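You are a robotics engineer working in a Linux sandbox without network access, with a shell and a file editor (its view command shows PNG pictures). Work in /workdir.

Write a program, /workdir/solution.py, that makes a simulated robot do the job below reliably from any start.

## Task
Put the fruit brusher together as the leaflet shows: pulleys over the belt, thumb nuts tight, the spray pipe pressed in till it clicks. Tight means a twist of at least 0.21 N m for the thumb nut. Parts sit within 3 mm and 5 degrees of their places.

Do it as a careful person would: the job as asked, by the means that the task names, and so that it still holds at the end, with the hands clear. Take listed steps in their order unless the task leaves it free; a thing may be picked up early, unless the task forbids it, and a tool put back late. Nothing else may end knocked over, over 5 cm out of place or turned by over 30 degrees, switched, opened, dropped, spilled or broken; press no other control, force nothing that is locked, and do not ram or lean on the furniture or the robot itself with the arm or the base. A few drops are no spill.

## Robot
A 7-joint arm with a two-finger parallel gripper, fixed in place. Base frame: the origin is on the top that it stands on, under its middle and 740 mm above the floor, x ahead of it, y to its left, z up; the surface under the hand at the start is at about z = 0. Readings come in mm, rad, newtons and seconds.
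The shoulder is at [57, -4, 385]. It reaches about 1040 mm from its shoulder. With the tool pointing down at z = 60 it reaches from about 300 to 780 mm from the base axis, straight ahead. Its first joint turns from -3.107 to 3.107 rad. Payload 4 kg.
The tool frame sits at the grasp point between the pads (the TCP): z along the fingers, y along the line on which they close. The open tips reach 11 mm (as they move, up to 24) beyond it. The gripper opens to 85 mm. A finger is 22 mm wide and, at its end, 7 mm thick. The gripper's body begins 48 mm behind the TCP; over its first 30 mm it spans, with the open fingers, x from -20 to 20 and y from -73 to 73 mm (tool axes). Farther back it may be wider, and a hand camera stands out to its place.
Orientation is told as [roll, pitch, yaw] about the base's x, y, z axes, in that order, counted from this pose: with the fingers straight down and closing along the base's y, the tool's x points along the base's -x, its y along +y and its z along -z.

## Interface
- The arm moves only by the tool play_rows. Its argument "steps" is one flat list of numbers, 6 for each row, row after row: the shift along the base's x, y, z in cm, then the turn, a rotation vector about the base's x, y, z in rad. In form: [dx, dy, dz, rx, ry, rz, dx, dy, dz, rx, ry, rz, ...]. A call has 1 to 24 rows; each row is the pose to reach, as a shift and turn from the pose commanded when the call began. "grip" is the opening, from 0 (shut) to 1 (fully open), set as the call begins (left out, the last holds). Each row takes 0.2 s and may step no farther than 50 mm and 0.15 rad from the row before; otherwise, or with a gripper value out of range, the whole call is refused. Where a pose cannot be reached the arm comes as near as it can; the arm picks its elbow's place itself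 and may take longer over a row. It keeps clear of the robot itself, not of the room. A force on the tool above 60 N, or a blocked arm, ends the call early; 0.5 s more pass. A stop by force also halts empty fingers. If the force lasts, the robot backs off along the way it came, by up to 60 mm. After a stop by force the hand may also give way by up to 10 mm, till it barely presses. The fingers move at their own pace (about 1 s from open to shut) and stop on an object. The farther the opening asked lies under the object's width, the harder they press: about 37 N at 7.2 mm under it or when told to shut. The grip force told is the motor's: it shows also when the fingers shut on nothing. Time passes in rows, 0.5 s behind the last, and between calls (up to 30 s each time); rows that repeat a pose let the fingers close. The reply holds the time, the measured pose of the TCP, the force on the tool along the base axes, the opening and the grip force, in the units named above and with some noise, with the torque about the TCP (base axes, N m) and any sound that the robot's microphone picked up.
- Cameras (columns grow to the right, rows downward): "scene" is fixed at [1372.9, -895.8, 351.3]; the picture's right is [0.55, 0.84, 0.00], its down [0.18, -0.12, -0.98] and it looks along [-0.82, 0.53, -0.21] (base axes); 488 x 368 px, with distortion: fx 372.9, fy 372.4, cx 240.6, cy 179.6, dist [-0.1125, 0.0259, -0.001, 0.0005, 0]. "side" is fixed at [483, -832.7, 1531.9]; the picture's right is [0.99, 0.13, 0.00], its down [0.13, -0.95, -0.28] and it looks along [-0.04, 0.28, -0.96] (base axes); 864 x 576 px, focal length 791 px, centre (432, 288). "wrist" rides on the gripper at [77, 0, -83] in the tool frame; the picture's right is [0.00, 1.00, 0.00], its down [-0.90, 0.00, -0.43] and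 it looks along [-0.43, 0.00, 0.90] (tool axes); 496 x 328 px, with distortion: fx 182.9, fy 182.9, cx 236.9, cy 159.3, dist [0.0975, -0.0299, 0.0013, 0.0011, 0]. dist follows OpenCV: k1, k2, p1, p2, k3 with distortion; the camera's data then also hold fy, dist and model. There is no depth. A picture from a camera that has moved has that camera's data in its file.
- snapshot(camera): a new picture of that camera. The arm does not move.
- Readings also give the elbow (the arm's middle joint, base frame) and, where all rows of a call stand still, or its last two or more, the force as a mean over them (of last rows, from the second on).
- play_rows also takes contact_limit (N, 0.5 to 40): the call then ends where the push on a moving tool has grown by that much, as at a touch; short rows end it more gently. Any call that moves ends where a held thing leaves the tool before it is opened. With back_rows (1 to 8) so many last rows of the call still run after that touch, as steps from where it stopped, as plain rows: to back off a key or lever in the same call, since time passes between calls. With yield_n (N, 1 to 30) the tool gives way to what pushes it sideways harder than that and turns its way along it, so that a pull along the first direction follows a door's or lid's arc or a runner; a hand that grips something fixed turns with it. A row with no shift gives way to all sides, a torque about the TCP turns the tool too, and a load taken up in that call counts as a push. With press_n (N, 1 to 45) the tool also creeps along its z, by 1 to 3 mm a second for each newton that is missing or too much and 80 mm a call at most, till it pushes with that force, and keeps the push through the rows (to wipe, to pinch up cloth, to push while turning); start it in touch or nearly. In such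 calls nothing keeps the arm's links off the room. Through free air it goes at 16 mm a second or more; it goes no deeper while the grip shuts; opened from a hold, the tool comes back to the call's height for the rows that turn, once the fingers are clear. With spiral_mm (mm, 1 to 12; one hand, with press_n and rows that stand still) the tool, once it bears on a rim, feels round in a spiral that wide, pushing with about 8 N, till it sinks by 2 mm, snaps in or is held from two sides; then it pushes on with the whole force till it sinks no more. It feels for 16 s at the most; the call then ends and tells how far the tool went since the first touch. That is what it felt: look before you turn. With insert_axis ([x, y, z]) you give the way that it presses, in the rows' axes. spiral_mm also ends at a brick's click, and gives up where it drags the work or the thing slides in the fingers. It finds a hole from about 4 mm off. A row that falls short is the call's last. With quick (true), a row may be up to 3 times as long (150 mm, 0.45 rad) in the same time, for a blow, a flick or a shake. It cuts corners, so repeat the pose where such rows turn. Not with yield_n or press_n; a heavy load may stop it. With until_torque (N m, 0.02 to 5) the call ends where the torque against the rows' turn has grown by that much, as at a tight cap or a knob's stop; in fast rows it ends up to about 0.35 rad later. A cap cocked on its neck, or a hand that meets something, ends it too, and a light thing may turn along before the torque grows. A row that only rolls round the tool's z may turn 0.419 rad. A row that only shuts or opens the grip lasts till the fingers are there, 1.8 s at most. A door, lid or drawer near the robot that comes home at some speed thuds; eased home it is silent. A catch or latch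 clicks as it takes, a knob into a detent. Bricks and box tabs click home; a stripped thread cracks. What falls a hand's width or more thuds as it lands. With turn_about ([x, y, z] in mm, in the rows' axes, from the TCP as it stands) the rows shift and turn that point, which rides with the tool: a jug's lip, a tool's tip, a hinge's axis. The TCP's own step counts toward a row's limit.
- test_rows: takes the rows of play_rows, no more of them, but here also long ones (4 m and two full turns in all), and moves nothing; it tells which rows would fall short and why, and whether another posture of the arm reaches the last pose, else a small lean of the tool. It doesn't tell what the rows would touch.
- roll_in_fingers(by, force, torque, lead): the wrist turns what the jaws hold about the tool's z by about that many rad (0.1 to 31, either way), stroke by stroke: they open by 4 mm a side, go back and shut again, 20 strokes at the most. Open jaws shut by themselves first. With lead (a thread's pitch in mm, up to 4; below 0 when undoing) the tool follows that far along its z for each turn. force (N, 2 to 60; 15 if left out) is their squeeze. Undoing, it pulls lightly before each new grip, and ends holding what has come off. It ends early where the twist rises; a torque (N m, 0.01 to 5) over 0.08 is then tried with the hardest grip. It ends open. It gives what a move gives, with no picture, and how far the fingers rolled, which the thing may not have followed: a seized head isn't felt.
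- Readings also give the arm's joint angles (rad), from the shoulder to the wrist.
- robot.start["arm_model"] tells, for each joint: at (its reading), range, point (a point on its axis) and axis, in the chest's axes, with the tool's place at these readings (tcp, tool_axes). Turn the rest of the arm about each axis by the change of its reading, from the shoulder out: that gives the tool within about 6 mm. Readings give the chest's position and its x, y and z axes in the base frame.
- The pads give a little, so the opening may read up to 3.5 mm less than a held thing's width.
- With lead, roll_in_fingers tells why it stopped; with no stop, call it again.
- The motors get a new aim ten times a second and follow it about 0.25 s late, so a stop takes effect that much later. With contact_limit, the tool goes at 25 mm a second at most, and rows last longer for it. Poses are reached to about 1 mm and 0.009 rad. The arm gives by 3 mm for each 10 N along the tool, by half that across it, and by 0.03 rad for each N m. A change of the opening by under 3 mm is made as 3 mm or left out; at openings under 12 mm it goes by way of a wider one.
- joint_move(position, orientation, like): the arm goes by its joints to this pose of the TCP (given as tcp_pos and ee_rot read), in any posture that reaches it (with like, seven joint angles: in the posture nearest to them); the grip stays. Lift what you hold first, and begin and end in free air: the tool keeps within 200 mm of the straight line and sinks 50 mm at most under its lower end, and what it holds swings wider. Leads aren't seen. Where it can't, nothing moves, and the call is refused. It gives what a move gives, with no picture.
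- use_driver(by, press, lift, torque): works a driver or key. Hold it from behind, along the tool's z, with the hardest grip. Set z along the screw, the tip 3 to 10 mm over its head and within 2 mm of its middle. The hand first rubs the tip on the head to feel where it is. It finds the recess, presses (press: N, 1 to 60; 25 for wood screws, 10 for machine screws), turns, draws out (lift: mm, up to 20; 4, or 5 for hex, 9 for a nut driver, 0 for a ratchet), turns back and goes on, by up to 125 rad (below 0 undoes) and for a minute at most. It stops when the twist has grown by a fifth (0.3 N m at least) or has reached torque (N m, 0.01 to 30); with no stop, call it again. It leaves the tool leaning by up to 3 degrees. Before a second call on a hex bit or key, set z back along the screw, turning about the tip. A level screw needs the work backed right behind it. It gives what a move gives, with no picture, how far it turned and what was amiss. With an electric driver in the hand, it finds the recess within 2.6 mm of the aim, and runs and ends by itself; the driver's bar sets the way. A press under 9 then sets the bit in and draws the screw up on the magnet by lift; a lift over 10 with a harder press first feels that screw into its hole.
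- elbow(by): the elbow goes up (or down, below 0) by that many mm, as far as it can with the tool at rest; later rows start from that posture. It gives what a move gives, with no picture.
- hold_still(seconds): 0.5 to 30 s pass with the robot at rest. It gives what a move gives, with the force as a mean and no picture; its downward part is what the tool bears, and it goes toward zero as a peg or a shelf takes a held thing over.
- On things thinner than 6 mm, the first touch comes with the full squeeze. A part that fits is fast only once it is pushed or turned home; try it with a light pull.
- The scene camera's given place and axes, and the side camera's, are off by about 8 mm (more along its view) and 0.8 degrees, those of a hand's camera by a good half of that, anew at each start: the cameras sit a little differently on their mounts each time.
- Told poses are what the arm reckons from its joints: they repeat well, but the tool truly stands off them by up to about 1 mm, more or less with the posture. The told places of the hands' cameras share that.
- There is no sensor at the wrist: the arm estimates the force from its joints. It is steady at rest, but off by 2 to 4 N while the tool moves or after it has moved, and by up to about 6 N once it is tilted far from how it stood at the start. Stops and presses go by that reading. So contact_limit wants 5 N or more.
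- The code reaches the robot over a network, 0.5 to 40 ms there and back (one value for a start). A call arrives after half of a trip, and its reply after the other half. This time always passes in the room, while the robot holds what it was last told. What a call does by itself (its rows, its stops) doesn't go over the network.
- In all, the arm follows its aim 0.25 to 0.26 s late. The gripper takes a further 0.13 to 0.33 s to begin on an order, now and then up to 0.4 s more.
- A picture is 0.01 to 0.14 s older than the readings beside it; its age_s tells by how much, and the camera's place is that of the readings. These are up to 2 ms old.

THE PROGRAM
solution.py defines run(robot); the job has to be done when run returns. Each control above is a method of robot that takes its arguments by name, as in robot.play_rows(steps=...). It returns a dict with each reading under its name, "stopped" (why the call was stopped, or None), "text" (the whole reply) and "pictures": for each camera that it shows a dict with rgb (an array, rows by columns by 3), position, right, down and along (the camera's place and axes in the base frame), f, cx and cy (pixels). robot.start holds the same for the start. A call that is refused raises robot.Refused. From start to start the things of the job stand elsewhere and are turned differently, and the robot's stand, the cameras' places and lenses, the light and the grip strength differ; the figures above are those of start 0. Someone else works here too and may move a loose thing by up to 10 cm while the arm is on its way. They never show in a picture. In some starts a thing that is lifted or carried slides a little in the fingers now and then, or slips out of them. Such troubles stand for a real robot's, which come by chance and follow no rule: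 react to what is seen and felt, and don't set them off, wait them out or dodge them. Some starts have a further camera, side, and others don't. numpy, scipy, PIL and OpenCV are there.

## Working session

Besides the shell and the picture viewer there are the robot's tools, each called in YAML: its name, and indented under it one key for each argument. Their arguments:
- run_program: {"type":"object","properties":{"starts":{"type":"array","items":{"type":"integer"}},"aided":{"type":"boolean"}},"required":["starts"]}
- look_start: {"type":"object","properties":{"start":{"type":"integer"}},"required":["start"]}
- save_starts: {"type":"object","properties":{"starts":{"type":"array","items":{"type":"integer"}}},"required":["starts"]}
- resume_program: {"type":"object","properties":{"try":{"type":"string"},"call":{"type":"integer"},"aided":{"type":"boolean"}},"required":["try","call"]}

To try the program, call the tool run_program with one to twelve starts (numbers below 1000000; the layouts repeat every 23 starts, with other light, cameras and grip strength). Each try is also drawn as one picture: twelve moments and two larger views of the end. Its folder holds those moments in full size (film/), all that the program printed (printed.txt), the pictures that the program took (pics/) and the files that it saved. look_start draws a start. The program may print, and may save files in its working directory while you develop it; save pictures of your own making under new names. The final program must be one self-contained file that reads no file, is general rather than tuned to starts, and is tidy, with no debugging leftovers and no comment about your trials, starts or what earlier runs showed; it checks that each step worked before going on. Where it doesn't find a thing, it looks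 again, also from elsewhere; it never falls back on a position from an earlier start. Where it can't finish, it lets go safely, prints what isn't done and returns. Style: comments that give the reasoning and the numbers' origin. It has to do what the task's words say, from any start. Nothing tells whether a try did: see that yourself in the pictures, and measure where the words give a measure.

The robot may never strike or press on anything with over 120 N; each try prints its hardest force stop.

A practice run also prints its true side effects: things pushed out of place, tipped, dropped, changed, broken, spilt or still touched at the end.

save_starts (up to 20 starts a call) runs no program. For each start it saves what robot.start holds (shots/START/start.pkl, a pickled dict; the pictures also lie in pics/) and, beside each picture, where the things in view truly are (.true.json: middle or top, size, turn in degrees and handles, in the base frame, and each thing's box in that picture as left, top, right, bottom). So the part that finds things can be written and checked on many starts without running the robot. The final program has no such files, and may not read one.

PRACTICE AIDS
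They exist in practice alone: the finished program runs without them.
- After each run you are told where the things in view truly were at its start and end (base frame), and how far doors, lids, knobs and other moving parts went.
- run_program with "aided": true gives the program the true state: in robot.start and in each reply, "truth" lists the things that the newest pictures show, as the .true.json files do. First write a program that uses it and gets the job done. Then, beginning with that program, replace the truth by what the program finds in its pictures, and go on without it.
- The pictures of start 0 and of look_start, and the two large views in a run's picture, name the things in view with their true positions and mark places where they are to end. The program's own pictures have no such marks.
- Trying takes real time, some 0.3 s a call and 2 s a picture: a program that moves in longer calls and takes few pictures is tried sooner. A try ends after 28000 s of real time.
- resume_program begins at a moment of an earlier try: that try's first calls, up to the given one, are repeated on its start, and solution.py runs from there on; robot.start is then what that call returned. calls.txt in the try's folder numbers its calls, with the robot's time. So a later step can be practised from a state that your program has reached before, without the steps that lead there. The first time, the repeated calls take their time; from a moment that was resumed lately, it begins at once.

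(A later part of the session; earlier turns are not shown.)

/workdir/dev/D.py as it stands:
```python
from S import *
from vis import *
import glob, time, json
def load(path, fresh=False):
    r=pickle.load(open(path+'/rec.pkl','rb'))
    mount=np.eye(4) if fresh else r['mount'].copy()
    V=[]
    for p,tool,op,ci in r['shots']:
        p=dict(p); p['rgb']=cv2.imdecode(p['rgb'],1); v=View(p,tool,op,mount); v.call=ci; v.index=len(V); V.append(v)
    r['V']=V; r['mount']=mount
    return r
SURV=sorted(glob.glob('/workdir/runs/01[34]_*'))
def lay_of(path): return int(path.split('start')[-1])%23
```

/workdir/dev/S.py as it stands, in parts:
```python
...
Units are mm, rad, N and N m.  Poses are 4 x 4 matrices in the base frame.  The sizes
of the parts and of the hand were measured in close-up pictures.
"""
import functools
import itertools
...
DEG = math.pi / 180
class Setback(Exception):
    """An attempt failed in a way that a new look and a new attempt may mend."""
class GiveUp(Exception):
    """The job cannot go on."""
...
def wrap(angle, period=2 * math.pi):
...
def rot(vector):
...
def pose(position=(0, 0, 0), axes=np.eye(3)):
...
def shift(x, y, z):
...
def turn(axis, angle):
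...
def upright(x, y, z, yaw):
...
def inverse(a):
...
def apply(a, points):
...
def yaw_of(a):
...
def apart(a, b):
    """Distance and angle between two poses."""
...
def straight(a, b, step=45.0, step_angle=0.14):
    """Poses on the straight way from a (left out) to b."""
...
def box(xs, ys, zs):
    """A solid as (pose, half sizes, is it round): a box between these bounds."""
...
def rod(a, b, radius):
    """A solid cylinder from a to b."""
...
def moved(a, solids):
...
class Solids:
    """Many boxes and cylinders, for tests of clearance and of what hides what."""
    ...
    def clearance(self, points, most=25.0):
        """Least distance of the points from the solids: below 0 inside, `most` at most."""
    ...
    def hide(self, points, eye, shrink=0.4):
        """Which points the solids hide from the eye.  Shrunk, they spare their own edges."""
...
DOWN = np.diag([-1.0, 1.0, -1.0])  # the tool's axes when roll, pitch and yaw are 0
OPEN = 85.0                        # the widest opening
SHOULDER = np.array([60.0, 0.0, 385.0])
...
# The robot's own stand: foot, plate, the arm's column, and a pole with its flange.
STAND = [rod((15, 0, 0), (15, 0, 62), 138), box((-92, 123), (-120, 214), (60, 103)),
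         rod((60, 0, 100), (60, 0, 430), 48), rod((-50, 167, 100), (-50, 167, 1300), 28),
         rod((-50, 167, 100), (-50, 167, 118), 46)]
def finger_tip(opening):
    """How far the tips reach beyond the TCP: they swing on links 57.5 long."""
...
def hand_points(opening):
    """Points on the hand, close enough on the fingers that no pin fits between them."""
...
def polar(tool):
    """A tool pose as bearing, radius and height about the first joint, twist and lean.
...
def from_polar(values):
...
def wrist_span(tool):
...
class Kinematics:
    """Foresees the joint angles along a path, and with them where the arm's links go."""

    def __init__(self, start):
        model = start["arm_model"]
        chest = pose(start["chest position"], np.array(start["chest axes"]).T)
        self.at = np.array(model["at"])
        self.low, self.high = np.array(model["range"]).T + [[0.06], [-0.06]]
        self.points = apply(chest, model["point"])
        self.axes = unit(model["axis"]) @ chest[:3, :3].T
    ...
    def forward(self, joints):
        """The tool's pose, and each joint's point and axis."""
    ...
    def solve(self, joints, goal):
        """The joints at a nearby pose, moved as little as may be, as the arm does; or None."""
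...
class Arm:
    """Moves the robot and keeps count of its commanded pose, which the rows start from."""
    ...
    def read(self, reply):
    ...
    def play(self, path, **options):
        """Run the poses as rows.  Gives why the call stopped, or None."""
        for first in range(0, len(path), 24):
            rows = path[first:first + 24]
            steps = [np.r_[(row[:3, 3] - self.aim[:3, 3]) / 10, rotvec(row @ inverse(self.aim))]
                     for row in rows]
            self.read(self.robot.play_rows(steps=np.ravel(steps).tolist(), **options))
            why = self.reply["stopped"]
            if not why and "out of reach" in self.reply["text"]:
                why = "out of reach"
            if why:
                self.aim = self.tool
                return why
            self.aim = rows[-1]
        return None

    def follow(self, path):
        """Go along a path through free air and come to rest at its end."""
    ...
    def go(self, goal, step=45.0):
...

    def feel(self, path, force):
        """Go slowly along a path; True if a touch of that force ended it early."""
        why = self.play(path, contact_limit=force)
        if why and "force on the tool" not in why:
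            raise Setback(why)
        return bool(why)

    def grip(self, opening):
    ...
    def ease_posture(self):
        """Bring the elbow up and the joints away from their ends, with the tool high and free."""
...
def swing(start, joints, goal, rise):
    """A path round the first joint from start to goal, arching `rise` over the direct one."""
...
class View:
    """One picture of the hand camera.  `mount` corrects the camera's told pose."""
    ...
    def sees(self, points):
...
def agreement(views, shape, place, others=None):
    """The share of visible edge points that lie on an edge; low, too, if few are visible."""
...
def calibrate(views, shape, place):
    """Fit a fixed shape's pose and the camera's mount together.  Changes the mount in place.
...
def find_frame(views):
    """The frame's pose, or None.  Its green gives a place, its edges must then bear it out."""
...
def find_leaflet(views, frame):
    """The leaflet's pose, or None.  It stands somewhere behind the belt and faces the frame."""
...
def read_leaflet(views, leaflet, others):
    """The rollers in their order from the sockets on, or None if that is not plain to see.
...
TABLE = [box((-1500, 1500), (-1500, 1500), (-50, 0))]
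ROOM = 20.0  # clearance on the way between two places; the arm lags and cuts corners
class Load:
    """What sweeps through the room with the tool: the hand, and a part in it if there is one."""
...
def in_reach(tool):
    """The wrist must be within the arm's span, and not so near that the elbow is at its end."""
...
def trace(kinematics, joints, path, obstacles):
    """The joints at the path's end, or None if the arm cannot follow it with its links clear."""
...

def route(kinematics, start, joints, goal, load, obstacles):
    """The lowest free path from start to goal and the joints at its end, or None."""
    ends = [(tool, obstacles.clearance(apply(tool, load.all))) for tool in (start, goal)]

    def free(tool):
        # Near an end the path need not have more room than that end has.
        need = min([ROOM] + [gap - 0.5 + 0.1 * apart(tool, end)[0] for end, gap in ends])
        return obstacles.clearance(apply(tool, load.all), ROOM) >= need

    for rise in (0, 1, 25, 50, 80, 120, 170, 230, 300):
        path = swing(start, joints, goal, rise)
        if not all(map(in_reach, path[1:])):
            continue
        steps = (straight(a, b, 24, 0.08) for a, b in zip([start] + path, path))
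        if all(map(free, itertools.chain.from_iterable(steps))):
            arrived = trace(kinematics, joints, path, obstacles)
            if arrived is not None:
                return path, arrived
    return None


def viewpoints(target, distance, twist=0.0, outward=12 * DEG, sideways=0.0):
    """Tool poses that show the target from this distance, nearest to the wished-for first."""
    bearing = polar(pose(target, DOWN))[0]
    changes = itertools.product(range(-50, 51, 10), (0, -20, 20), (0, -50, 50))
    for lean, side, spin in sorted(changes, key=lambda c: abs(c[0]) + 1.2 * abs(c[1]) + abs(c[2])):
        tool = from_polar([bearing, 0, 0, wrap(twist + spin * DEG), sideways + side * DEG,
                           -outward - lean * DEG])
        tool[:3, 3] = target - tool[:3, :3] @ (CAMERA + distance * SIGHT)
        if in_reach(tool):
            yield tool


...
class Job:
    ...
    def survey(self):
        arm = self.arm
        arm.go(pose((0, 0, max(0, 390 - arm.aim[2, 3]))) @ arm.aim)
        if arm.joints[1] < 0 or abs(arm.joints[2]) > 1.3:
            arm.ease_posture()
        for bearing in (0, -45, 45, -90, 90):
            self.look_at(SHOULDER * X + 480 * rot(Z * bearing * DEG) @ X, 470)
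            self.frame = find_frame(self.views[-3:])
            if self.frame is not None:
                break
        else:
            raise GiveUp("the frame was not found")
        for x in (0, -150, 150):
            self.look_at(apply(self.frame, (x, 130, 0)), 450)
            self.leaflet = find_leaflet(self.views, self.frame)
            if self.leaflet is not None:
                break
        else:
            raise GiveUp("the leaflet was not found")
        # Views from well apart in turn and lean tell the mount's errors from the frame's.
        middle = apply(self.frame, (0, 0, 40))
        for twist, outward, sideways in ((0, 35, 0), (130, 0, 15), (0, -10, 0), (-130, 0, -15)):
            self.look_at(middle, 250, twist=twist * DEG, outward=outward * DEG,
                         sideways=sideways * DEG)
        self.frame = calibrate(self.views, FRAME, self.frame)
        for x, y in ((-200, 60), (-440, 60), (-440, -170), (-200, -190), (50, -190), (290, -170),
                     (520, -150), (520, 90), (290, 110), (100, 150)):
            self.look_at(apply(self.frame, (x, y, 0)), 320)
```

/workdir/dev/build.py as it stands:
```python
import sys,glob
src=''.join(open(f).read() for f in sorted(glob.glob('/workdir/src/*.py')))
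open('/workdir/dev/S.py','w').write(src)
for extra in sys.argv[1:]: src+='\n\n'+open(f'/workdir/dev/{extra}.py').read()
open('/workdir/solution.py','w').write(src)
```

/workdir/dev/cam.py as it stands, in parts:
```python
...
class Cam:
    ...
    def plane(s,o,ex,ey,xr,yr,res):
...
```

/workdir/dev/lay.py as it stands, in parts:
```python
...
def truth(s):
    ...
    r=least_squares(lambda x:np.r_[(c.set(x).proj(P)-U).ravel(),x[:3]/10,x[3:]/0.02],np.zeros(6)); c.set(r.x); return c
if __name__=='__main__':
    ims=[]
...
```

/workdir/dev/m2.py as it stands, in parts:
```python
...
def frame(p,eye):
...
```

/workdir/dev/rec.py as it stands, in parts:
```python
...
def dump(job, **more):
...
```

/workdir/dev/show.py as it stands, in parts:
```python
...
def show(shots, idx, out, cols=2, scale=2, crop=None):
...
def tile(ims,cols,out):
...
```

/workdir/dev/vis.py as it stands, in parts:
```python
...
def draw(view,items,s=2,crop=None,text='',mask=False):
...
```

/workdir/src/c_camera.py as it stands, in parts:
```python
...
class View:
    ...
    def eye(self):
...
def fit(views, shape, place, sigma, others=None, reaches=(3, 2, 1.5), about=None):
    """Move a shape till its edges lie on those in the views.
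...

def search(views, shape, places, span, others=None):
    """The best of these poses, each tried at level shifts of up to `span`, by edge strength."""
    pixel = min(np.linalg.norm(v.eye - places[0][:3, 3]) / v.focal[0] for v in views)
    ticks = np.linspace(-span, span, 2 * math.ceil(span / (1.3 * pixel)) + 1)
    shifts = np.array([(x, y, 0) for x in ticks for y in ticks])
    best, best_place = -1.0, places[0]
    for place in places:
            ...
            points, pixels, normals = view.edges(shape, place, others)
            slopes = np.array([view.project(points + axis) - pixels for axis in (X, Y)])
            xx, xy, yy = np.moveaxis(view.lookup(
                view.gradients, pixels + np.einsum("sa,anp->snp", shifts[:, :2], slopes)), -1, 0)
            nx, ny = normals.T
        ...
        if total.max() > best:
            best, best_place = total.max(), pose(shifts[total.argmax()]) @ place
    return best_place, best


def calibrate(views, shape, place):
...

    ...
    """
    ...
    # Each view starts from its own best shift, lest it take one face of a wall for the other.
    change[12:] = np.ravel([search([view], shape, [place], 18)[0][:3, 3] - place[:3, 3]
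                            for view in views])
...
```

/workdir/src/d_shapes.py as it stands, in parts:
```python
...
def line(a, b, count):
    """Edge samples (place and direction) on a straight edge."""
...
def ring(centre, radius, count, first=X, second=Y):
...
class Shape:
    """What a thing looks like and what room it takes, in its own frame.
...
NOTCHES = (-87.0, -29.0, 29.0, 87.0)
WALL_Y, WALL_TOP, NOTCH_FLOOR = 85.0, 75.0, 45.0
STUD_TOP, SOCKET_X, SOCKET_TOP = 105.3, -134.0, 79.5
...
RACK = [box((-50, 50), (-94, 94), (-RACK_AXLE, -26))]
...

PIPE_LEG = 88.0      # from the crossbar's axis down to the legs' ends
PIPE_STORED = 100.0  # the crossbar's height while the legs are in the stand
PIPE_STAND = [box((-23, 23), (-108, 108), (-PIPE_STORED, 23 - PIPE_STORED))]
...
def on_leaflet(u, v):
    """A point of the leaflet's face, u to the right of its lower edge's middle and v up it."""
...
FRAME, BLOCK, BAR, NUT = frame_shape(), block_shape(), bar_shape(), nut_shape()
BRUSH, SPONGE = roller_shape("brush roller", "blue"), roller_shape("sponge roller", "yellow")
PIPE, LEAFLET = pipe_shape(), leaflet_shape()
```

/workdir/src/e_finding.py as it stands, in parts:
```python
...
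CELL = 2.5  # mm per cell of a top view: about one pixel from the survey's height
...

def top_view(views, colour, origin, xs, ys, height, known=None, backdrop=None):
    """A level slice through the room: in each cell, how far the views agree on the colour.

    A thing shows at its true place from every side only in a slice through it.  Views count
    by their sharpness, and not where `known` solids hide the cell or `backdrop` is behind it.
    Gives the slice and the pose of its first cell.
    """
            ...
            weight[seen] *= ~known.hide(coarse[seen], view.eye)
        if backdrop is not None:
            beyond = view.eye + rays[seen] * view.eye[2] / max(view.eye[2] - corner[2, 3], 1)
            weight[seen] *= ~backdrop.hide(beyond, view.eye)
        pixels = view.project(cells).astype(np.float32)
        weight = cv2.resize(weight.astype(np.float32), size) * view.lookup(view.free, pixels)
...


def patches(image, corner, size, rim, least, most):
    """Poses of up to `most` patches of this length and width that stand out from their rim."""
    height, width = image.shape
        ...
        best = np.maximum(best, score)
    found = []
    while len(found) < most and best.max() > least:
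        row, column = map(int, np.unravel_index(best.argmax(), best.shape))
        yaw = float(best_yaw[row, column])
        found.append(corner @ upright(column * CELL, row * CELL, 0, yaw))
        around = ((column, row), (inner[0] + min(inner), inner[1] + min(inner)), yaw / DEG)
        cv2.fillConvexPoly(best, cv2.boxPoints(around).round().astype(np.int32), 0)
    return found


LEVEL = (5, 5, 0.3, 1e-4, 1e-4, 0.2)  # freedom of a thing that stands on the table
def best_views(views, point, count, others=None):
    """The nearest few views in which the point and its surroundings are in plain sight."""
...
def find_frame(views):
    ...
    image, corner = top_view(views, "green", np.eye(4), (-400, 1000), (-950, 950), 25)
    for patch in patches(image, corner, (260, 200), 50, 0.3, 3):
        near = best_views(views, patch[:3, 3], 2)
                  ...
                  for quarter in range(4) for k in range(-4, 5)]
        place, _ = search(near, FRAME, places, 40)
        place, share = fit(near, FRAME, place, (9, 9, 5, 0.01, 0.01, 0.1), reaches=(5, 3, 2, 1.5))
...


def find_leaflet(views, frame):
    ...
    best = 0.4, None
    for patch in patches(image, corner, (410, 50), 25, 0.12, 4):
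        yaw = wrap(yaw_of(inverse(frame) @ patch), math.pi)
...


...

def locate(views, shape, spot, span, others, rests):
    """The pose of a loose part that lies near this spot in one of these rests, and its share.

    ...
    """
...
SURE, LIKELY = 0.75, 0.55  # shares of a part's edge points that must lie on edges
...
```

View /workdir/v/a.png

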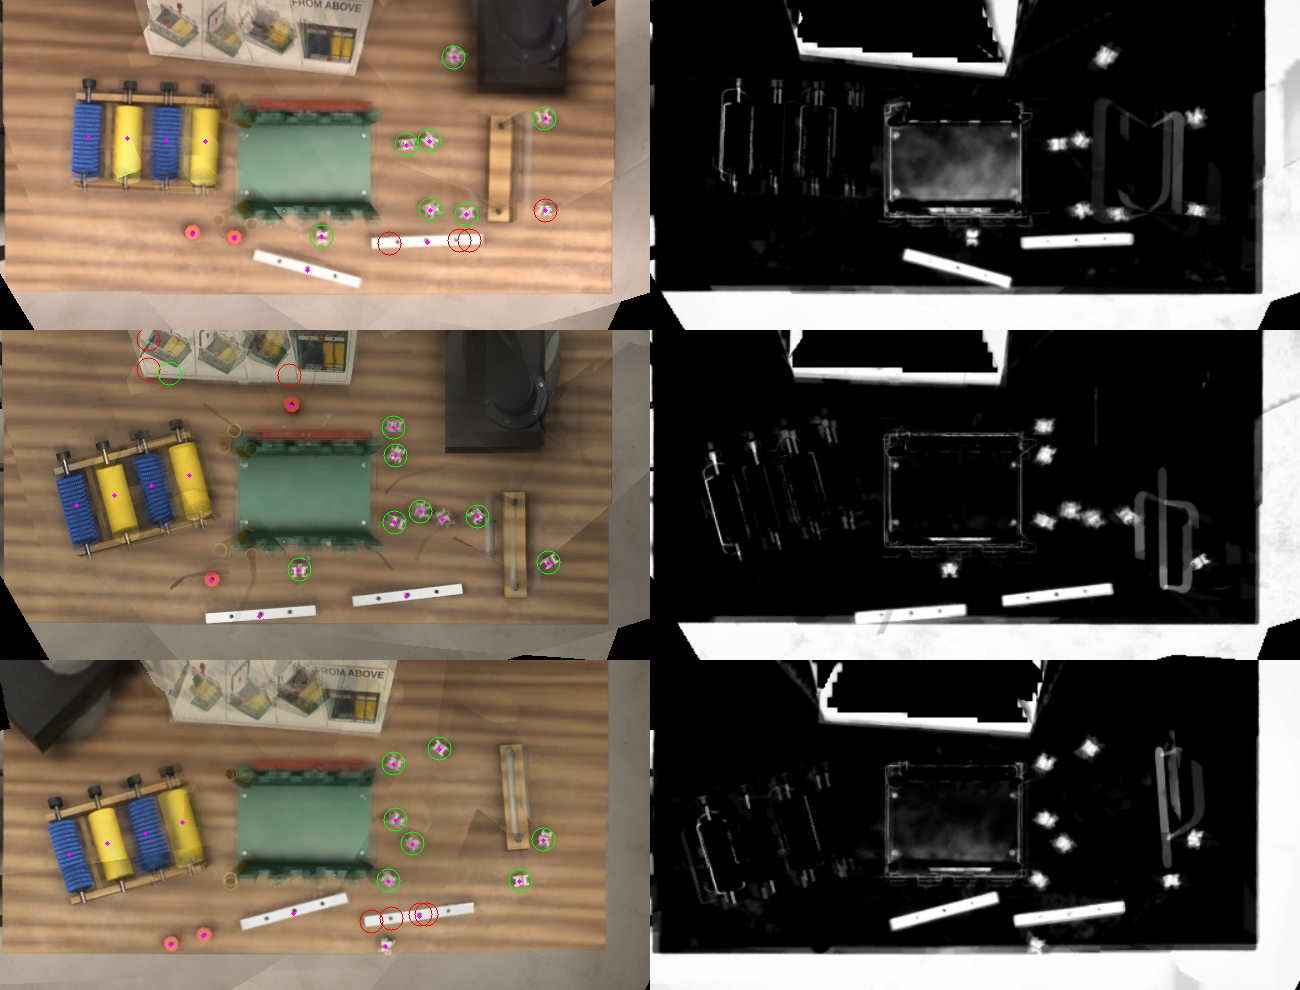

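```bash
cd /workdir; python - <<'E'
p='src/c_camera.py'; s=open(p).read()
s=s.replace('''def search(views, shape, places, span, others=None):
    """The best of these poses, each tried at level shifts of up to `span`, by edge strength."""''','''def search(views, shape, places, span, others=None, plane=(X, Y)):
    """The best of these poses by edge strength, each tried at shifts of up to `span` in a plane."""''')
s=s.replace("shifts = np.array([(x, y, 0) for x in ticks for y in ticks])","shifts = np.array(list(itertools.product(ticks, ticks)))")
s=s.replace("for axis in (X, Y)])\n            xx","for axis in plane])\n            xx").replace("shifts[:, :2], slopes","shifts, slopes")
s=s.replace("pose(shifts[total.argmax()]) @ place\n    return best_place, best","pose(shifts[total.argmax()] @ plane) @ place\n    return best_place")
s=s.replace("search([view], shape, [place], 18)[0][:3, 3]","search([view], shape, [place], 18)[:3, 3]")
open(p,'w').write(s)
p='src/e_finding.py'; s=open(p).read()
s=s.replace("place, _ = search(","place = search(")
s=s.replace("height, known=None, backdrop=None):","height, known=None):").replace("""    by their sharpness, and not where `known` solids hide the cell or `backdrop` is behind it.
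""","""    by their sharpness, and not where `known` solids hide the cell.
""")
s=s.replace("""        if backdrop is not None:
            beyond = view.eye + rays[seen] * view.eye[2] / max(view.eye[2] - corner[2, 3], 1)
            weight[seen] *= ~backdrop.hide(beyond, view.eye)
""","")
s=s.replace('''def patches(image, corner, size, rim, least, most):
    """Poses of up to `most` patches of this length and width that stand out from their rim."""''','''def patches(image, corner, size, rim, least):
    """Poses of the patches of this length and width that stand out from their rim, best first."""''')
s=s.replace('''    found = []
    while len(found) < most and best.max() > least:''','''    while best.max() > least:''')
s=s.replace('''        found.append(corner @ upright(column * CELL, row * CELL, 0, yaw))
        around = ((column, row), (inner[0] + min(inner), inner[1] + min(inner)), yaw / DEG)
        cv2.fillConvexPoly(best, cv2.boxPoints(around).round().astype(np.int32), 0)
    return found
''','''        yield corner @ upright(column * CELL, row * CELL, 0, yaw)
        around = ((column, row), (inner[0] + min(inner) / 2, inner[1] + min(inner) / 2), yaw / DEG)
        cv2.fillConvexPoly(best, cv2.boxPoints(around).round().astype(np.int32), 0)
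''')
s=s.replace("patches(image, corner, (260, 200), 50, 0.3, 3)","itertools.islice(patches(image, corner, (260, 200), 50, 0.3), 3)")
s=s.replace("patches(image, corner, (410, 50), 25, 0.12, 4)","itertools.islice(patches(image, corner, (410, 50), 25, 0.12), 5)")
s=s[:s.index("def locate(")]
s+='''SURE, LIKELY = 0.72, 0.52  # shares of a part's edge points that must lie on edges


def locate(views, shape, spot, span, others, rests):
    """The pose of a loose part that lies near this spot in one of these rests, and its share.

    A long part lies about along the spot's x axis, a small one may be turned any way.
    """
    turns = np.arange(0, 180, 12) if shape.patch[0] == shape.patch[1] else np.arange(-6, 7, 3)
    best, best_place = -1.0, None
    for rest in rests:
        for half in (0, 180):
            places = [spot @ turn(Z, (half + angle) * DEG) @ rest for angle in turns]
            place = search(views, shape, places, span, others)
            place, share = fit(views, shape, place, LEVEL, others, (2.5, 2, 1.5),
                               about=place @ inverse(rest))
            share -= 0.08 * (rest is not shape.rests[0])  # it takes a fall to lie otherwise
            if share > best:
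                best, best_place = share, place
        if best > SURE:
            break
    return best_place, best


def on_ground(frame, spot):
    """The spot, set on the table or, if it is over that, on the frame's plate."""
    x, y, _ = apply(inverse(frame), spot[:3, 3])
    over_plate = -149 < x < 124 and -102 < y < 121
    return upright(spot[0, 3], spot[1, 3], PLATE_TOP * over_plate, yaw_of(spot))


def find_parts(views, shape, frame, area, solids, count):
    """Up to `count` parts of this shape, clear of the known solids, in an area round the frame."""
    known, found = Solids(solids), []
    # One slice, just under the parts' tops, serves all the rests that are about as high.
    heights = [max(0.8 * apply(rest, shape.points)[:, 2].max(), rest[2, 3]) for rest in shape.rests]
    groups = [shape.rests] if np.ptp(heights) < 15 else [[rest] for rest in shape.rests]
    for rests, height in zip(groups, heights):
        image, corner = top_view(views, shape.colour, frame, *area, height, known)
        # Taking away what is much wider than the part rids the slice of the floor.
        width = round((shape.patch[1] + 30) / CELL)
        image = cv2.morphologyEx(image, cv2.MORPH_TOPHAT, np.ones((width, width)))
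        spots = (on_ground(frame, patch) for patch in patches(image, corner, shape.patch, 8, 0.15))
        spots = (spot for spot in spots if known.clearance(apply(spot, [(0, 0, 12)])) > 3)
        for spot in itertools.islice(spots, 2 * count + 6):
            near = best_views(views, spot[:3, 3] + height * Z, 3, known)
            if near and sum(share > SURE for _, share in found) < count:
                place, share = locate(near, shape, spot, 10, known, rests)
                if share > LIKELY and known.clearance(apply(place, shape.points)) > -2.5:
                    twin = [f for f in found if Solids(moved(f[0], shape.room)).clearance(
                        apply(place, shape.points)) < -2.5]
                    if all(share > other for _, other in twin):
                        found = [f for f in found if not any(f is t for t in twin)]
                        found.append((place, share))
    return sorted(found, key=lambda f: -f[1])[:count]
'''
open(p,'w').write(s)
p='src/d_shapes.py'; s=open(p).read()
s=s.replace("WALL_Y, WALL_TOP, NOTCH_FLOOR = 85.0, 75.0, 45.0","PLATE_TOP, WALL_Y, WALL_TOP, NOTCH_FLOOR = 6.4, 85.0, 75.0, 45.0")
open(p,'w').write(s)
E
cd dev; python build.py; cat > t4.py <<'E'
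from D import *
import lay,sys
C=pickle.load(open('calib.pkl','rb')); W={}
for path in SURV[int(sys.argv[1]):int(sys.argv[2])]:
    r=load(path); V=r['V']; r['mount'][:],F,L=C[path]
    T=lay.truth(lay_of(path))
    solids=STAND+moved(F,FRAME.solids)+moved(L,LEAFLET.room); print(path[-8:],end=' '); items=[]; t=time.time()
    for shape,n in ((BRUSH,2),(SPONGE,2),(PIPE,1),(BAR,2),(NUT,2),(BLOCK,8)):
        f=find_parts(V,shape,F,((-620,680),(-330,330)),solids,n)
        out=[]
        for k,(p,sh) in enumerate(f):
            m=apply(p,[0,10,0] if 'roller' in shape.name else shape.middle); tt=[a for a in T if a['name']==shape.name]
            d=min([(np.hypot(*(m-a['centre'])[:2]),wrap(yaw_of(p)/DEG-a['yaw']+22.5*(shape is NUT),{'thumb nut':45}.get(shape.name,360 if 'roller' in shape.name else 180))) for a in tt] or [(-1,0)])
            out.append(f"{sh*100:.0f}"+(f"(d{d[0]:.0f},{d[1]:.0f})" if d[0]>3.5 or abs(d[1])>3 else '')+('' if p[2,2]>.9 else 'T'))
            solids=solids+moved(p,shape.room)+moved(p,RACK if 'roller' in shape.name else PIPE_STAND if shape is PIPE else []); items.append((shape.name,p))
        print(shape.name[:3],' '.join(out),'MISSING' if len(f)<n else '',end=' ')
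    print(round(time.time()-t),'s'); W[path]=(F,L,items,r['start'])
pickle.dump(W,open('worlds.pkl','wb'))
E
python t4.py 0 10
```

```text
_start12 bru 77 77  spo 78 71  spr 77  cla 97 87  thu 91 90  bea 86 79 74 74 71 70 63 56  8 s
_start14 bru 78 76  spo 80 75  spr 86  cla 94 88  thu 88 88  bea 86 81 81 79 79 75 75 73  4 s
start115 bru 77 74  spo 84 79  spr 88  cla 95 82  thu 92 92  bea 89 87 84 82 80 80 78 78  4 s
start116 bru 81 73  spo 80 79  spr 87  cla 95 91  thu 92 92  bea 86 83 83 78 77 77 76 74  4 s
start117 bru 86 78  spo 79 77  spr 84  cla 94 90  thu 93 90  bea 86 84 80 77 77 76 75 70  6 s
start124 bru 80 76  spo 80 79  spr 77  cla 94 82  thu 93 91  bea 88 88 87 87 83 82 81 81  4 s
start130 bru 84 74  spo 84 77  spr 81  cla 96 93  thu 93 92  bea 86 82 78 78 76 75 74 74  4 s
start133 bru 81 79  spo 82 76  spr 82  cla 96 86  thu 97 86  bea 85 83 79 76 75 75 74 74  4 s
start135 bru 82 MISSING spo 85 MISSING spr 65  cla 94 93  thu 90 90  bea 87 86 85 85 83 81 79 78  6 s
start136 bru 80 72  spo 82 79  spr 86  cla 97 92  thu 91 89  bea 87 86 85 84 84 83 82 82  4 s
```

```bash
cd /workdir/dev; cat > t5.py <<'E'
from D import *
import lay,sys
C=pickle.load(open('calib.pkl','rb')); path=SURV[8]
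r=load(path); V=r['V']; r['mount'][:],F,L=C[path]
solids=STAND+moved(F,FRAME.solids)+moved(L,LEAFLET.room); K=Solids(solids); items=[]
for a in lay.truth(20):
    if 'roller' in a['name']:
        p=upright(*a['centre'],a['yaw']*DEG)@shift(0,-10,0); sh=BRUSH if 'brush' in a['name'] else SPONGE
        print(a['centre'],K.clearance(apply(p,sh.points)),[round(agreement([v],sh,p,K),2) for v in best_views(V,p[:3,3],3,K)]); items.append((sh,p))
W=pickle.load(open('worlds.pkl','rb'))[path]; pp=[p for n,p in W[2] if 'pipe' in n][0]
ims=[draw(v,[(s,p,K) for s,p in items],s=1.3) for v in best_views(V,items[0][1][:3,3],3,K)]+[draw(v,[(PIPE,pp,K)],s=1.3) for v in best_views(V,pp[:3,3],3,K)]
tile(ims,3,'../v/a.png')
E
python t5.py
```

```text
[220.0, -122.0, 33.0] -6.220848836369214 [0.83, 0.68, 0.81]
[159.0, -266.0, 33.0] 25.0 [0.84, 0.76, 0.72]
[251.0, -51.0, 33.0] -2.9230610277637936 [0.72, 0.79, 0.83]
[190.0, -194.0, 33.0] 25.0 [0.89, 0.85, 0.83]
```

View /workdir/v/a.png

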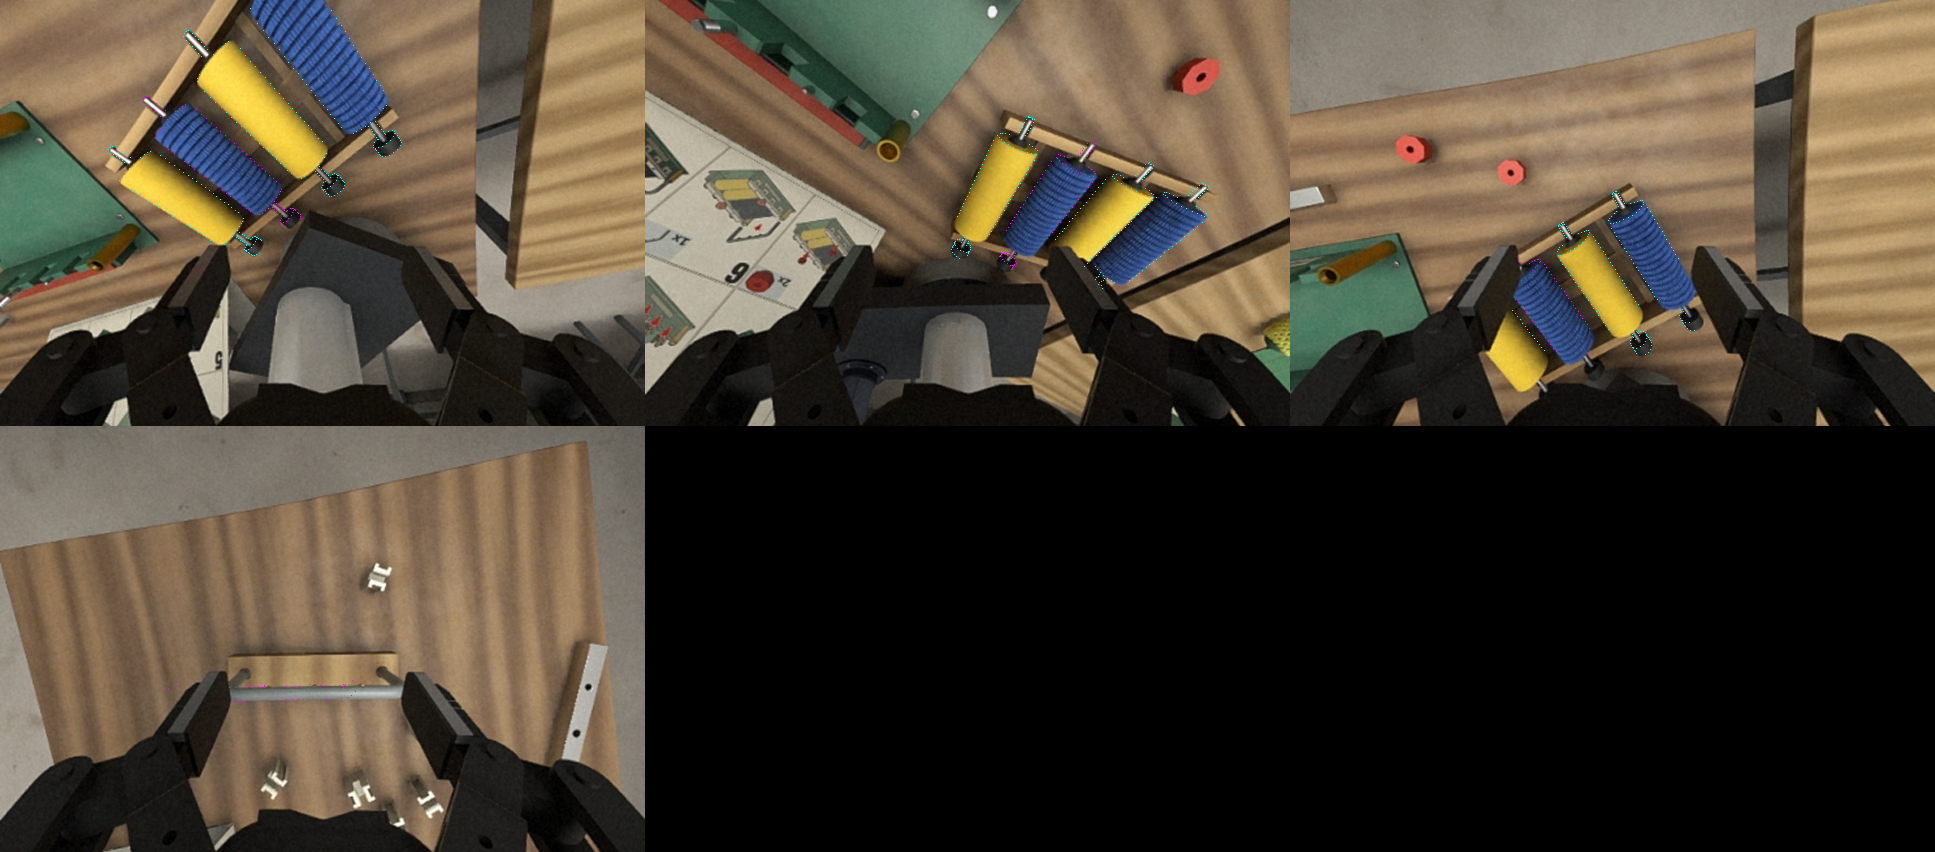

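```bash
cd /workdir/dev; cat > t5.py <<'E'
from D import *
C=pickle.load(open('calib.pkl','rb')); VV=[]
for i in (8,0,5,7):
    path=SURV[i]; r=load(path); V=r['V']; r['mount'][:],F,L=C[path]
    VV+=best_views(V,np.array([123,-120 if i in(8,7) else 200,80]),2)[:2]
def sh(x0=-92,x1=123,y0=-120,y1=214,z0=60,z1=103,R=138,cx=15):
    e=[]
    for z in (z0,z1):
        e+=[line((x0,y,z),(x1,y,z),20) for y in (y0,y1)]+[line((x,y0,z),(x,y1,z),30) for x in (x0,x1)]
    e+=[line((x,y,z0),(x,y,z1),4) for x in (x0,x1) for y in (y0,y1)]+[ring((cx,0,0),R,90),ring((cx,0,z0),R,90)]
    return Shape('s',[box((x0,x1),(y0,y1),(z0,z1)),rod((cx,0,0),(cx,0,z0),R)],e)
ims=[]
for v in VV[:6]:
    v.rgb=255*(v.rgb/255)**0.55; ims.append(draw(v,[(sh(),np.eye(4))],s=1.3))
tile(ims,3,'../v/a.png')
E
python t5.py
```

```text
(no output)
```

View /workdir/v/a.png

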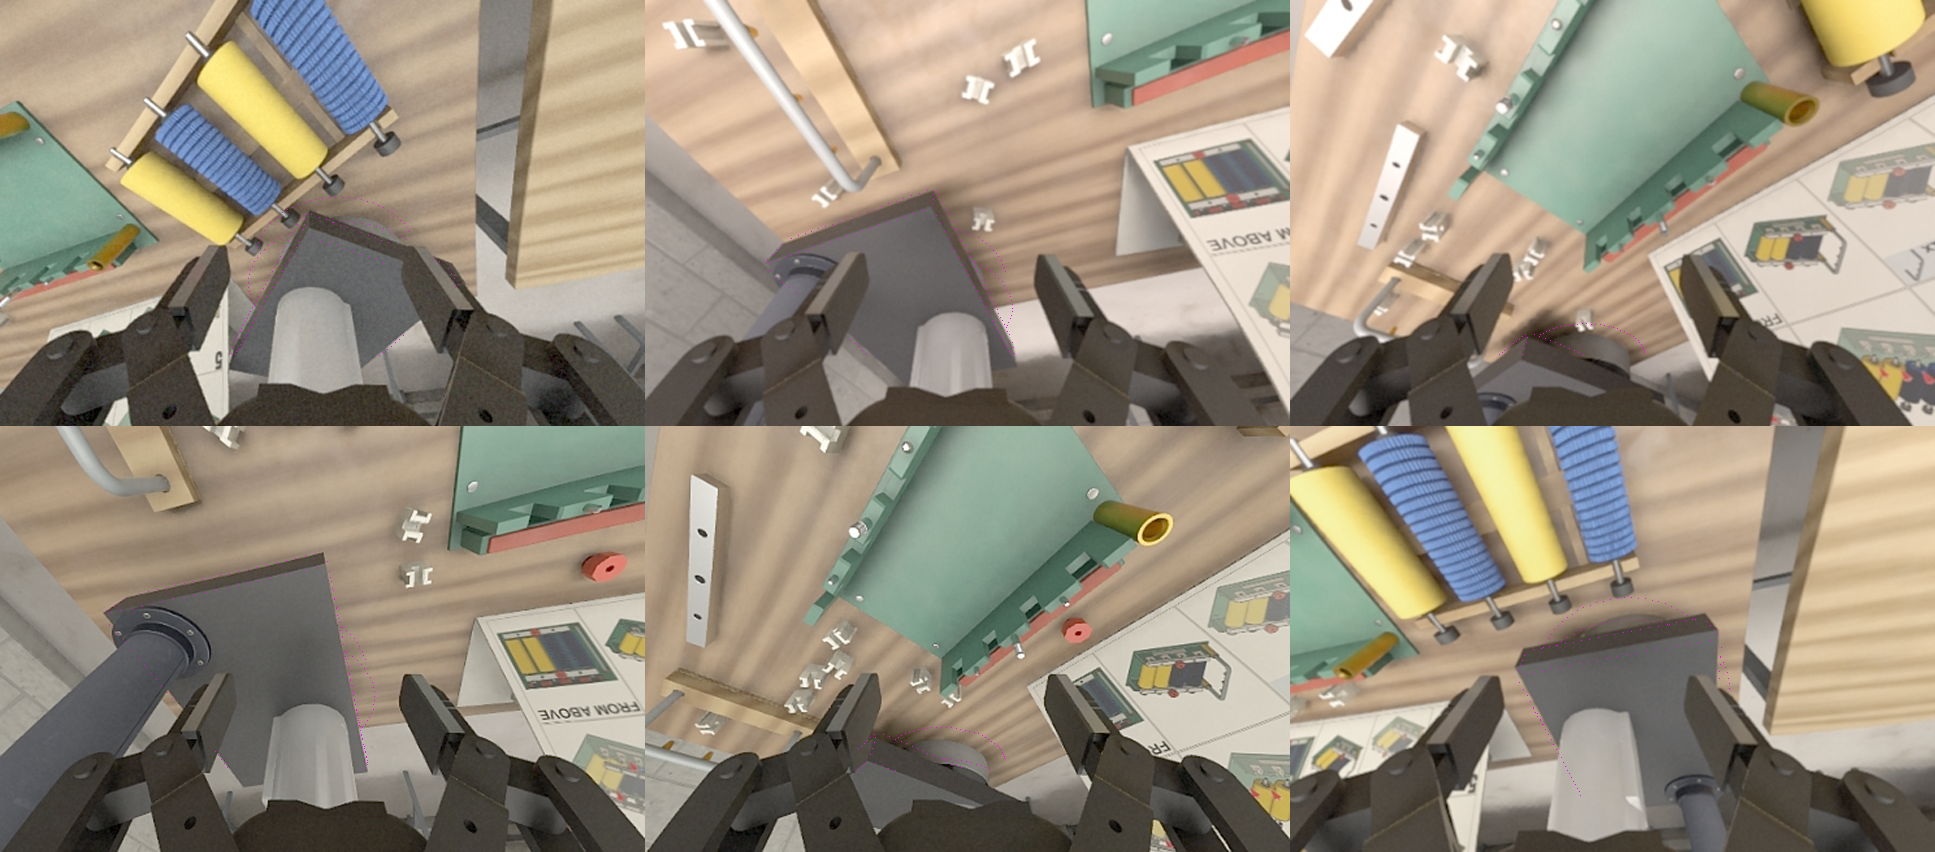

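```bash
cd /workdir/dev; cat > t5.py <<'E'
from D import *
C=pickle.load(open('calib.pkl','rb')); VV=[]
for i in (8,0,5,7,2,4):
    path=SURV[i]; r=load(path); V=r['V']; r['mount'][:],F,L=C[path]
    VV+=[v for v in V if v.sees(np.array([[120,-120,80],[120,0,80],[120,210,80],[0,210,80],[0,-120,80]])).sum()>=2]
print(len(VV))
def sh(x0,x1,y0,y1,z0,z1,R,cx):
    e=[]
    for z in (z0,z1):
        e+=[line((x0,y,z),(x1,y,z),20) for y in (y0,y1)]+[line((x,y0,z),(x,y1,z),30) for x in (x0,x1)]
    e+=[line((x,y,z0),(x,y,z1),4) for x in (x0,x1) for y in (y0,y1)]+[ring((cx,0,0),R,90)]
    return Shape('s',[box((x0,x1),(y0,y1),(z0,z1)),rod((cx,0,0),(cx,0,z0),R)],e)
p=np.array([-92,122,-120,214,60,103,115,0.]); f=lambda p:agreement(VV,sh(*p),np.eye(4))
best=max((f(np.r_[p[:6],R,c]),R,c) for R in range(100,135,4) for c in range(-8,25,4)); print(best); p[6:]=best[1:]
for it in range(2):
  for k in range(8):
    sc=[(f(p+d*np.eye(8)[k]),d) for d in (-8,-6,-4,-3,-2,-1,0,1,2,3,4,6,8)]; p[k]+=max(sc)[1]
  print(p,f(p))
E
python t5.py
```

```text
19
(0.31301939058171746, 108, 0)
[ -88.  121. -126.  216.   68.  102.  109.    0.] 0.5559824368825467
[ -90.  121. -130.  216.   68.  102.  109.    0.] 0.6957245974458635
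```

```bash
cd /workdir; python - <<'E'
p='src/b_arm.py'; s=open(p).read()
s=s.replace("STAND = [rod((15, 0, 0), (15, 0, 62), 138), box((-92, 123), (-120, 214), (60, 103)),","STAND = [rod((0, 0, 0), (0, 0, 68), 110), box((-91, 122), (-132, 217), (67, 103)),")
s=s.replace('''    def feel(self, path, force):
        """Go slowly along a path; True if a touch of that force ended it early."""
        why = self.play(path, contact_limit=force)
''','''    def feel(self, path, force):
        """Go slowly along a path; True if a touch of that force ended it early."""
        why = self.play(path + path[-1:], contact_limit=force)
''')
open(p,'w').write(s)

p='src/e_finding.py'; s=open(p).read()
old=s[s.index("                place, share = locate(near, shape, spot, 10, known, rests)"):]
s=s.replace(old,'''                found.append(locate(near, shape, spot, 10, known, rests)[::-1])
    parts = []
    for share, place in sorted(found, key=lambda f: -f[0]):
        core = apply(place, shape.middle + 0.8 * (shape.points - shape.middle))
        if share > LIKELY and len(parts) < count and Solids(solids).clearance(core) > 0:
            parts.append((place, share))
            solids = solids + moved(place, shape.room)
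    return parts
''').replace("sum(share > SURE for _, share in found) < count","sum(share > SURE for share, _ in found) < count + 2")
open(p,'w').write(s)

p='src/d_shapes.py'; s=open(p).read()
s+='''

class Handling:
    """How a part is gripped and put in.

    jaws: axes of the part along which the fingers may close, with its width there.
    sink: the fingers aim at a point this far under its top, and reach on by one of `bites`.
    offsets: how far along the part that point may lie.
    rolls, pitches, skews (degrees): the hand may lean toward a finger (on round parts), lean
        along the jaws, and stand askew, which leaves the part's turn in the fingers unsure.
    twins: turns of the part that make no difference.
    entry: the way from the first possible touch down to the seat.
    drop: the height over the seat at which it is let go.
    steepest: the most that the hand should lean when it puts the part in.
    """

    def __init__(self, jaws, sink, bites, twins, entry, offsets=(0,), rolls=(0,),
                 pitches=(0, 13, 26, 39, 50, 58, 65), skews=(0,), drop=0.0, steepest=90, holder=()):
        self.jaws, self.sink, self.bites, self.offsets = jaws, sink, bites, offsets
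        self.rolls, self.pitches, self.skews = (
            sorted({sign * angle * DEG for angle in angles for sign in (1, -1)})
            for angles in (rolls, pitches, skews))
        self.twins, self.entry, self.drop = twins, entry, drop
        self.steepest, self.holder = steepest * DEG, list(holder)


def turns(axis, count):
    return [turn(axis, k * 2 * math.pi / count) for k in range(count)]


ROLLING = Handling([(X, 52)], 26, (8, 4), turns(Y, 72), 14, offsets=(0, 25, -25),
                   rolls=range(0, 61, 10), pitches=(0, 15, 30), holder=RACK)
HANDLING = {
    BLOCK: Handling([(Y, 19), (X, 28), (Z, 30)], 9, (9, 4, -1), turns(Z, 2), 30,
                    skews=(0, 12, 24, 36), steepest=27),
    BRUSH: ROLLING,
    SPONGE: ROLLING,
    # The rollers' ends leave room only for a shallow grip, so the bar falls the last 3 mm.
    BAR: Handling([(Y, 20)], 4, (4, 2), turns(Z, 2), 30.3, offsets=(0, 30, -30, 60, -60),
                  skews=(0, 12), drop=3, steepest=14),
    # The nut slides over the stud's tip and meets the thread 7 mm above the bar.
    NUT: Handling([(t[:3, 0], 29.7) for t in turns(Z, 8)[:4]], 7, (7, 3), turns(Z, 8), 14.3,
                  skews=(0, 12), drop=7, steepest=1),
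    # The fingers go between two nozzles.
    PIPE: Handling([(X, 12), (Z, 12)], 6, (7.5, 3.5), turns(Z, 2), PIPE_LEG - 74,
                   offsets=(23, -23), rolls=range(0, 61, 10), pitches=(0, 15, 30),
                   holder=PIPE_STAND),
}
COUNTS = {BRUSH: 2, SPONGE: 2, PIPE: 1, BAR: 2, NUT: 2, BLOCK: 8}  # large ones first


class Thing:
    """One of the parts, and where it was last seen."""

    def __init__(self, shape, place):
        self.shape, self.place, self.handling = shape, place, HANDLING[shape]
        self.fitted = False

    @property
    def middle(self):
        return apply(self.place, self.shape.middle)
'''
s=s.replace("PIPE_LEG = 88.0 ","PIPE_LEG = 96.0 ")
open(p,'w').write(s)

p='src/f_planning.py'; s=open(p).read()
old=s[s.index("def route("):s.index("def viewpoints")]
s=s.replace(old,'''def route(kinematics, start, joints, goal, load, obstacles, floor=30.0):
    """The lowest free path from start to goal and the joints at its end, or None.

    It also keeps clear of the height `floor`, under which things may be that aren't known.
    """
    def gaps(tool):
        points = apply(tool, load.all)
        return np.array([obstacles.clearance(points, ROOM), points[:, 2].min() - floor])

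    ends = [(tool, gaps(tool)) for tool in (start, goal)]

    def free(tool):
        # Near an end the path need not have more room than that end has.
        need = [np.minimum(gap - 0.5 + 0.2 * apart(tool, end)[0], ROOM) for end, gap in ends]
        return (gaps(tool) >= np.minimum(*need)).all()

    for rise in (0, 1, 25, 50, 80, 120, 170, 230, 300):
        path = swing(start, joints, goal, rise)
        if not all(map(in_reach, path[1:])):
            continue
        steps = (straight(a, b, 24, 0.08) for a, b in zip([start] + path, path))
        if all(map(free, itertools.chain.from_iterable(steps))):
            arrived = trace(kinematics, joints, path, obstacles)
            if arrived is not None:
                return path, arrived
    return None


''')
s+='''

BACK = 55.0   # the hand looks at a part from this far back along its fingers
PEEK = 12.0   # a held part is measured this far above its first possible touch
RISE = 45.0   # a part is lifted by this much before it is carried off


def raised(tool, height):
    return shift(0, 0, height) @ tool


def backed(tool, distance):
    return tool @ shift(0, 0, -distance)


def lean_of(tool):
    return math.acos(np.clip(-tool[2, 2], -1, 1))


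def strain(tool):
    """How unhandy a pose is: leaning, wound up in the wrist, or at the end of the reach."""
    return ((lean_of(tool) / 0.5) ** 2 + (polar(tool)[3] / 2.6) ** 4
            + max(0, wrist_span(tool) - 690) / 25)


class Grasp:
    """A way to hold a part: `grip` is the tool's pose in the part's frame."""

    def __init__(self, thing, tool, width, cost, square):
        self.thing, self.grip = thing, inverse(thing.place) @ tool
        self.width, self.cost, self.square = width, cost, square
        self.opening = self.escape = None  # the planner fills these in

    @property
    def tool(self):
        return self.thing.place @ self.grip

    @property
    def lift(self):
        """Straight up out of the notches of a rack, then on with a step aside if need be."""
        return [raised(self.tool, 16), pose(self.escape) @ raised(self.tool, RISE)]

    @property
    def load(self):
        return Load(self.width, self.thing.shape, self.grip)


def grasps(thing):
    """The grasps that are within reach, the handiest first."""
    handling, result = thing.handling, []
    top = apply(thing.place, thing.shape.points)[:, 2].max()
    for axis, width in handling.jaws:
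        closing = thing.place[:3, :3] @ axis
        if abs(closing[2]) > 0.3:
            continue
        yaw = math.atan2(-closing[0], closing[1])
        for flip, skew, roll, pitch in itertools.product(
                (0, math.pi), handling.skews, handling.rolls, handling.pitches):
            axes = rot(Z * (yaw + flip + skew)) @ rot(X * roll) @ rot(Y * pitch) @ DOWN
            for (k, bite), offset in itertools.product(enumerate(handling.bites), handling.offsets):
                point = np.r_[thing.middle[:2], top - handling.sink] + offset * np.cross(Z, closing)
                tool = pose(point + axes[:, 2] * (bite - finger_tip(width)), axes)
                if in_reach(tool):
                    cost = strain(tool) + 0.7 * k + abs(offset) / 20 + abs(skew) / 0.1
                    result.append(Grasp(thing, tool, width, cost + width / 50, skew == 0))
    return sorted(result, key=lambda grasp: grasp.cost)


class Planner:
    """Plans how one part gets from where it lies to one of several goals."""

    def __init__(self, kinematics, thing, scenery, holders):
        self.kinematics, self.thing = kinematics, thing
        self.scenery = Solids(scenery)
        self.others = Solids(scenery + holders + TABLE)
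        self.itself = Solids(moved(thing.place, thing.shape.room))
        self.all = Solids(scenery + holders + TABLE + moved(thing.place, thing.shape.room))

    def clear(self, tools, points, margin, solids=None):
        return all(in_reach(tool) and (solids or self.others).clearance(
            apply(tool, points), margin + 1) >= margin for tool in tools)

    def can_take(self, grasp):
        """Whether the hand gets to the part and away with it; settles the opening and escape."""
        way = [backed(grasp.tool, distance) for distance in np.linspace(0, BACK, 5)]
        if not self.clear(way[:1], hand_points(round(grasp.width)), 2):
            return False
        across = apply(inverse(grasp.grip), self.thing.shape.points)
        across = 2 * np.abs(across[np.abs(across[:, 0]) < 15, 1]).max()
        for gap in (9, 6.5, 4):
            grasp.opening = round(min(across, grasp.width + 16) + 2 * gap)
            hand = hand_points(grasp.opening)
            if self.clear(way, hand, 2.5) and self.clear(way, hand, 2, self.itself):
                break
        else:
            return False
        load = grasp.load
        for grasp.escape in 12 * np.array([0 * X, X, -X, Y, -Y]):
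            way = straight(*grasp.lift, 10)
            if self.clear(way, load.hand, 2) and self.clear(way, load.all, 2, self.scenery):
                return True
        return False

    def can_put(self, grasp, goal):
        """Whether the hand gets down to the goal with the part, opens there and comes away."""
        tool = goal @ grasp.grip
        down = [raised(tool, height) for height in (0, 15, 30, 50, 75)]
        away = [backed(tool, distance) for distance in np.linspace(0, BACK, 5)]
        return (self.clear(away, hand_points(round(grasp.width + RELEASE)), 1.2)
                and self.clear(down, hand_points(round(grasp.width)), 1.2))

    def carry(self, grasp, start, joints, goal, height):
        """The path that brings the held part to this height over the goal, or None."""
        tool = goal @ grasp.grip
        high = raised(tool, height + 25)
        way = route(self.kinematics, start, joints, high, grasp.load, self.others)
        if way and trace(self.kinematics, way[1], straight(high, tool) + [backed(tool, BACK)],
                         self.others) is not None:
            return way[0] + straight(high, raised(tool, height), 13)
        return None

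    def reachable_goals(self, grasp, goals):
        """Those of the (cost, goal) pairs that suit the grasp, the handiest first."""
        ranked = [(cost + strain(goal @ grasp.grip), goal) for cost, goal in goals
                  if (goal @ grasp.grip)[2, 2] < 0.05 and in_reach(goal @ grasp.grip)]
        ranked.sort(key=lambda pair: pair[0])
        return (goal for _, goal in ranked if self.can_put(grasp, goal))

    def plan(self, start, joints, candidates, goals_for, height):
        """A grasp, the path to where it is looked at, and a goal; or None."""
        for grasp in itertools.islice(filter(self.can_take, candidates), 24):
            goals = list(itertools.islice(self.reachable_goals(grasp, goals_for(grasp)), 4))
            hover = backed(grasp.tool, BACK)
            way = goals and route(self.kinematics, start, joints, hover, Load(grasp.opening), self.all)
            lifted = trace(self.kinematics, way[1], straight(hover, grasp.tool) + grasp.lift,
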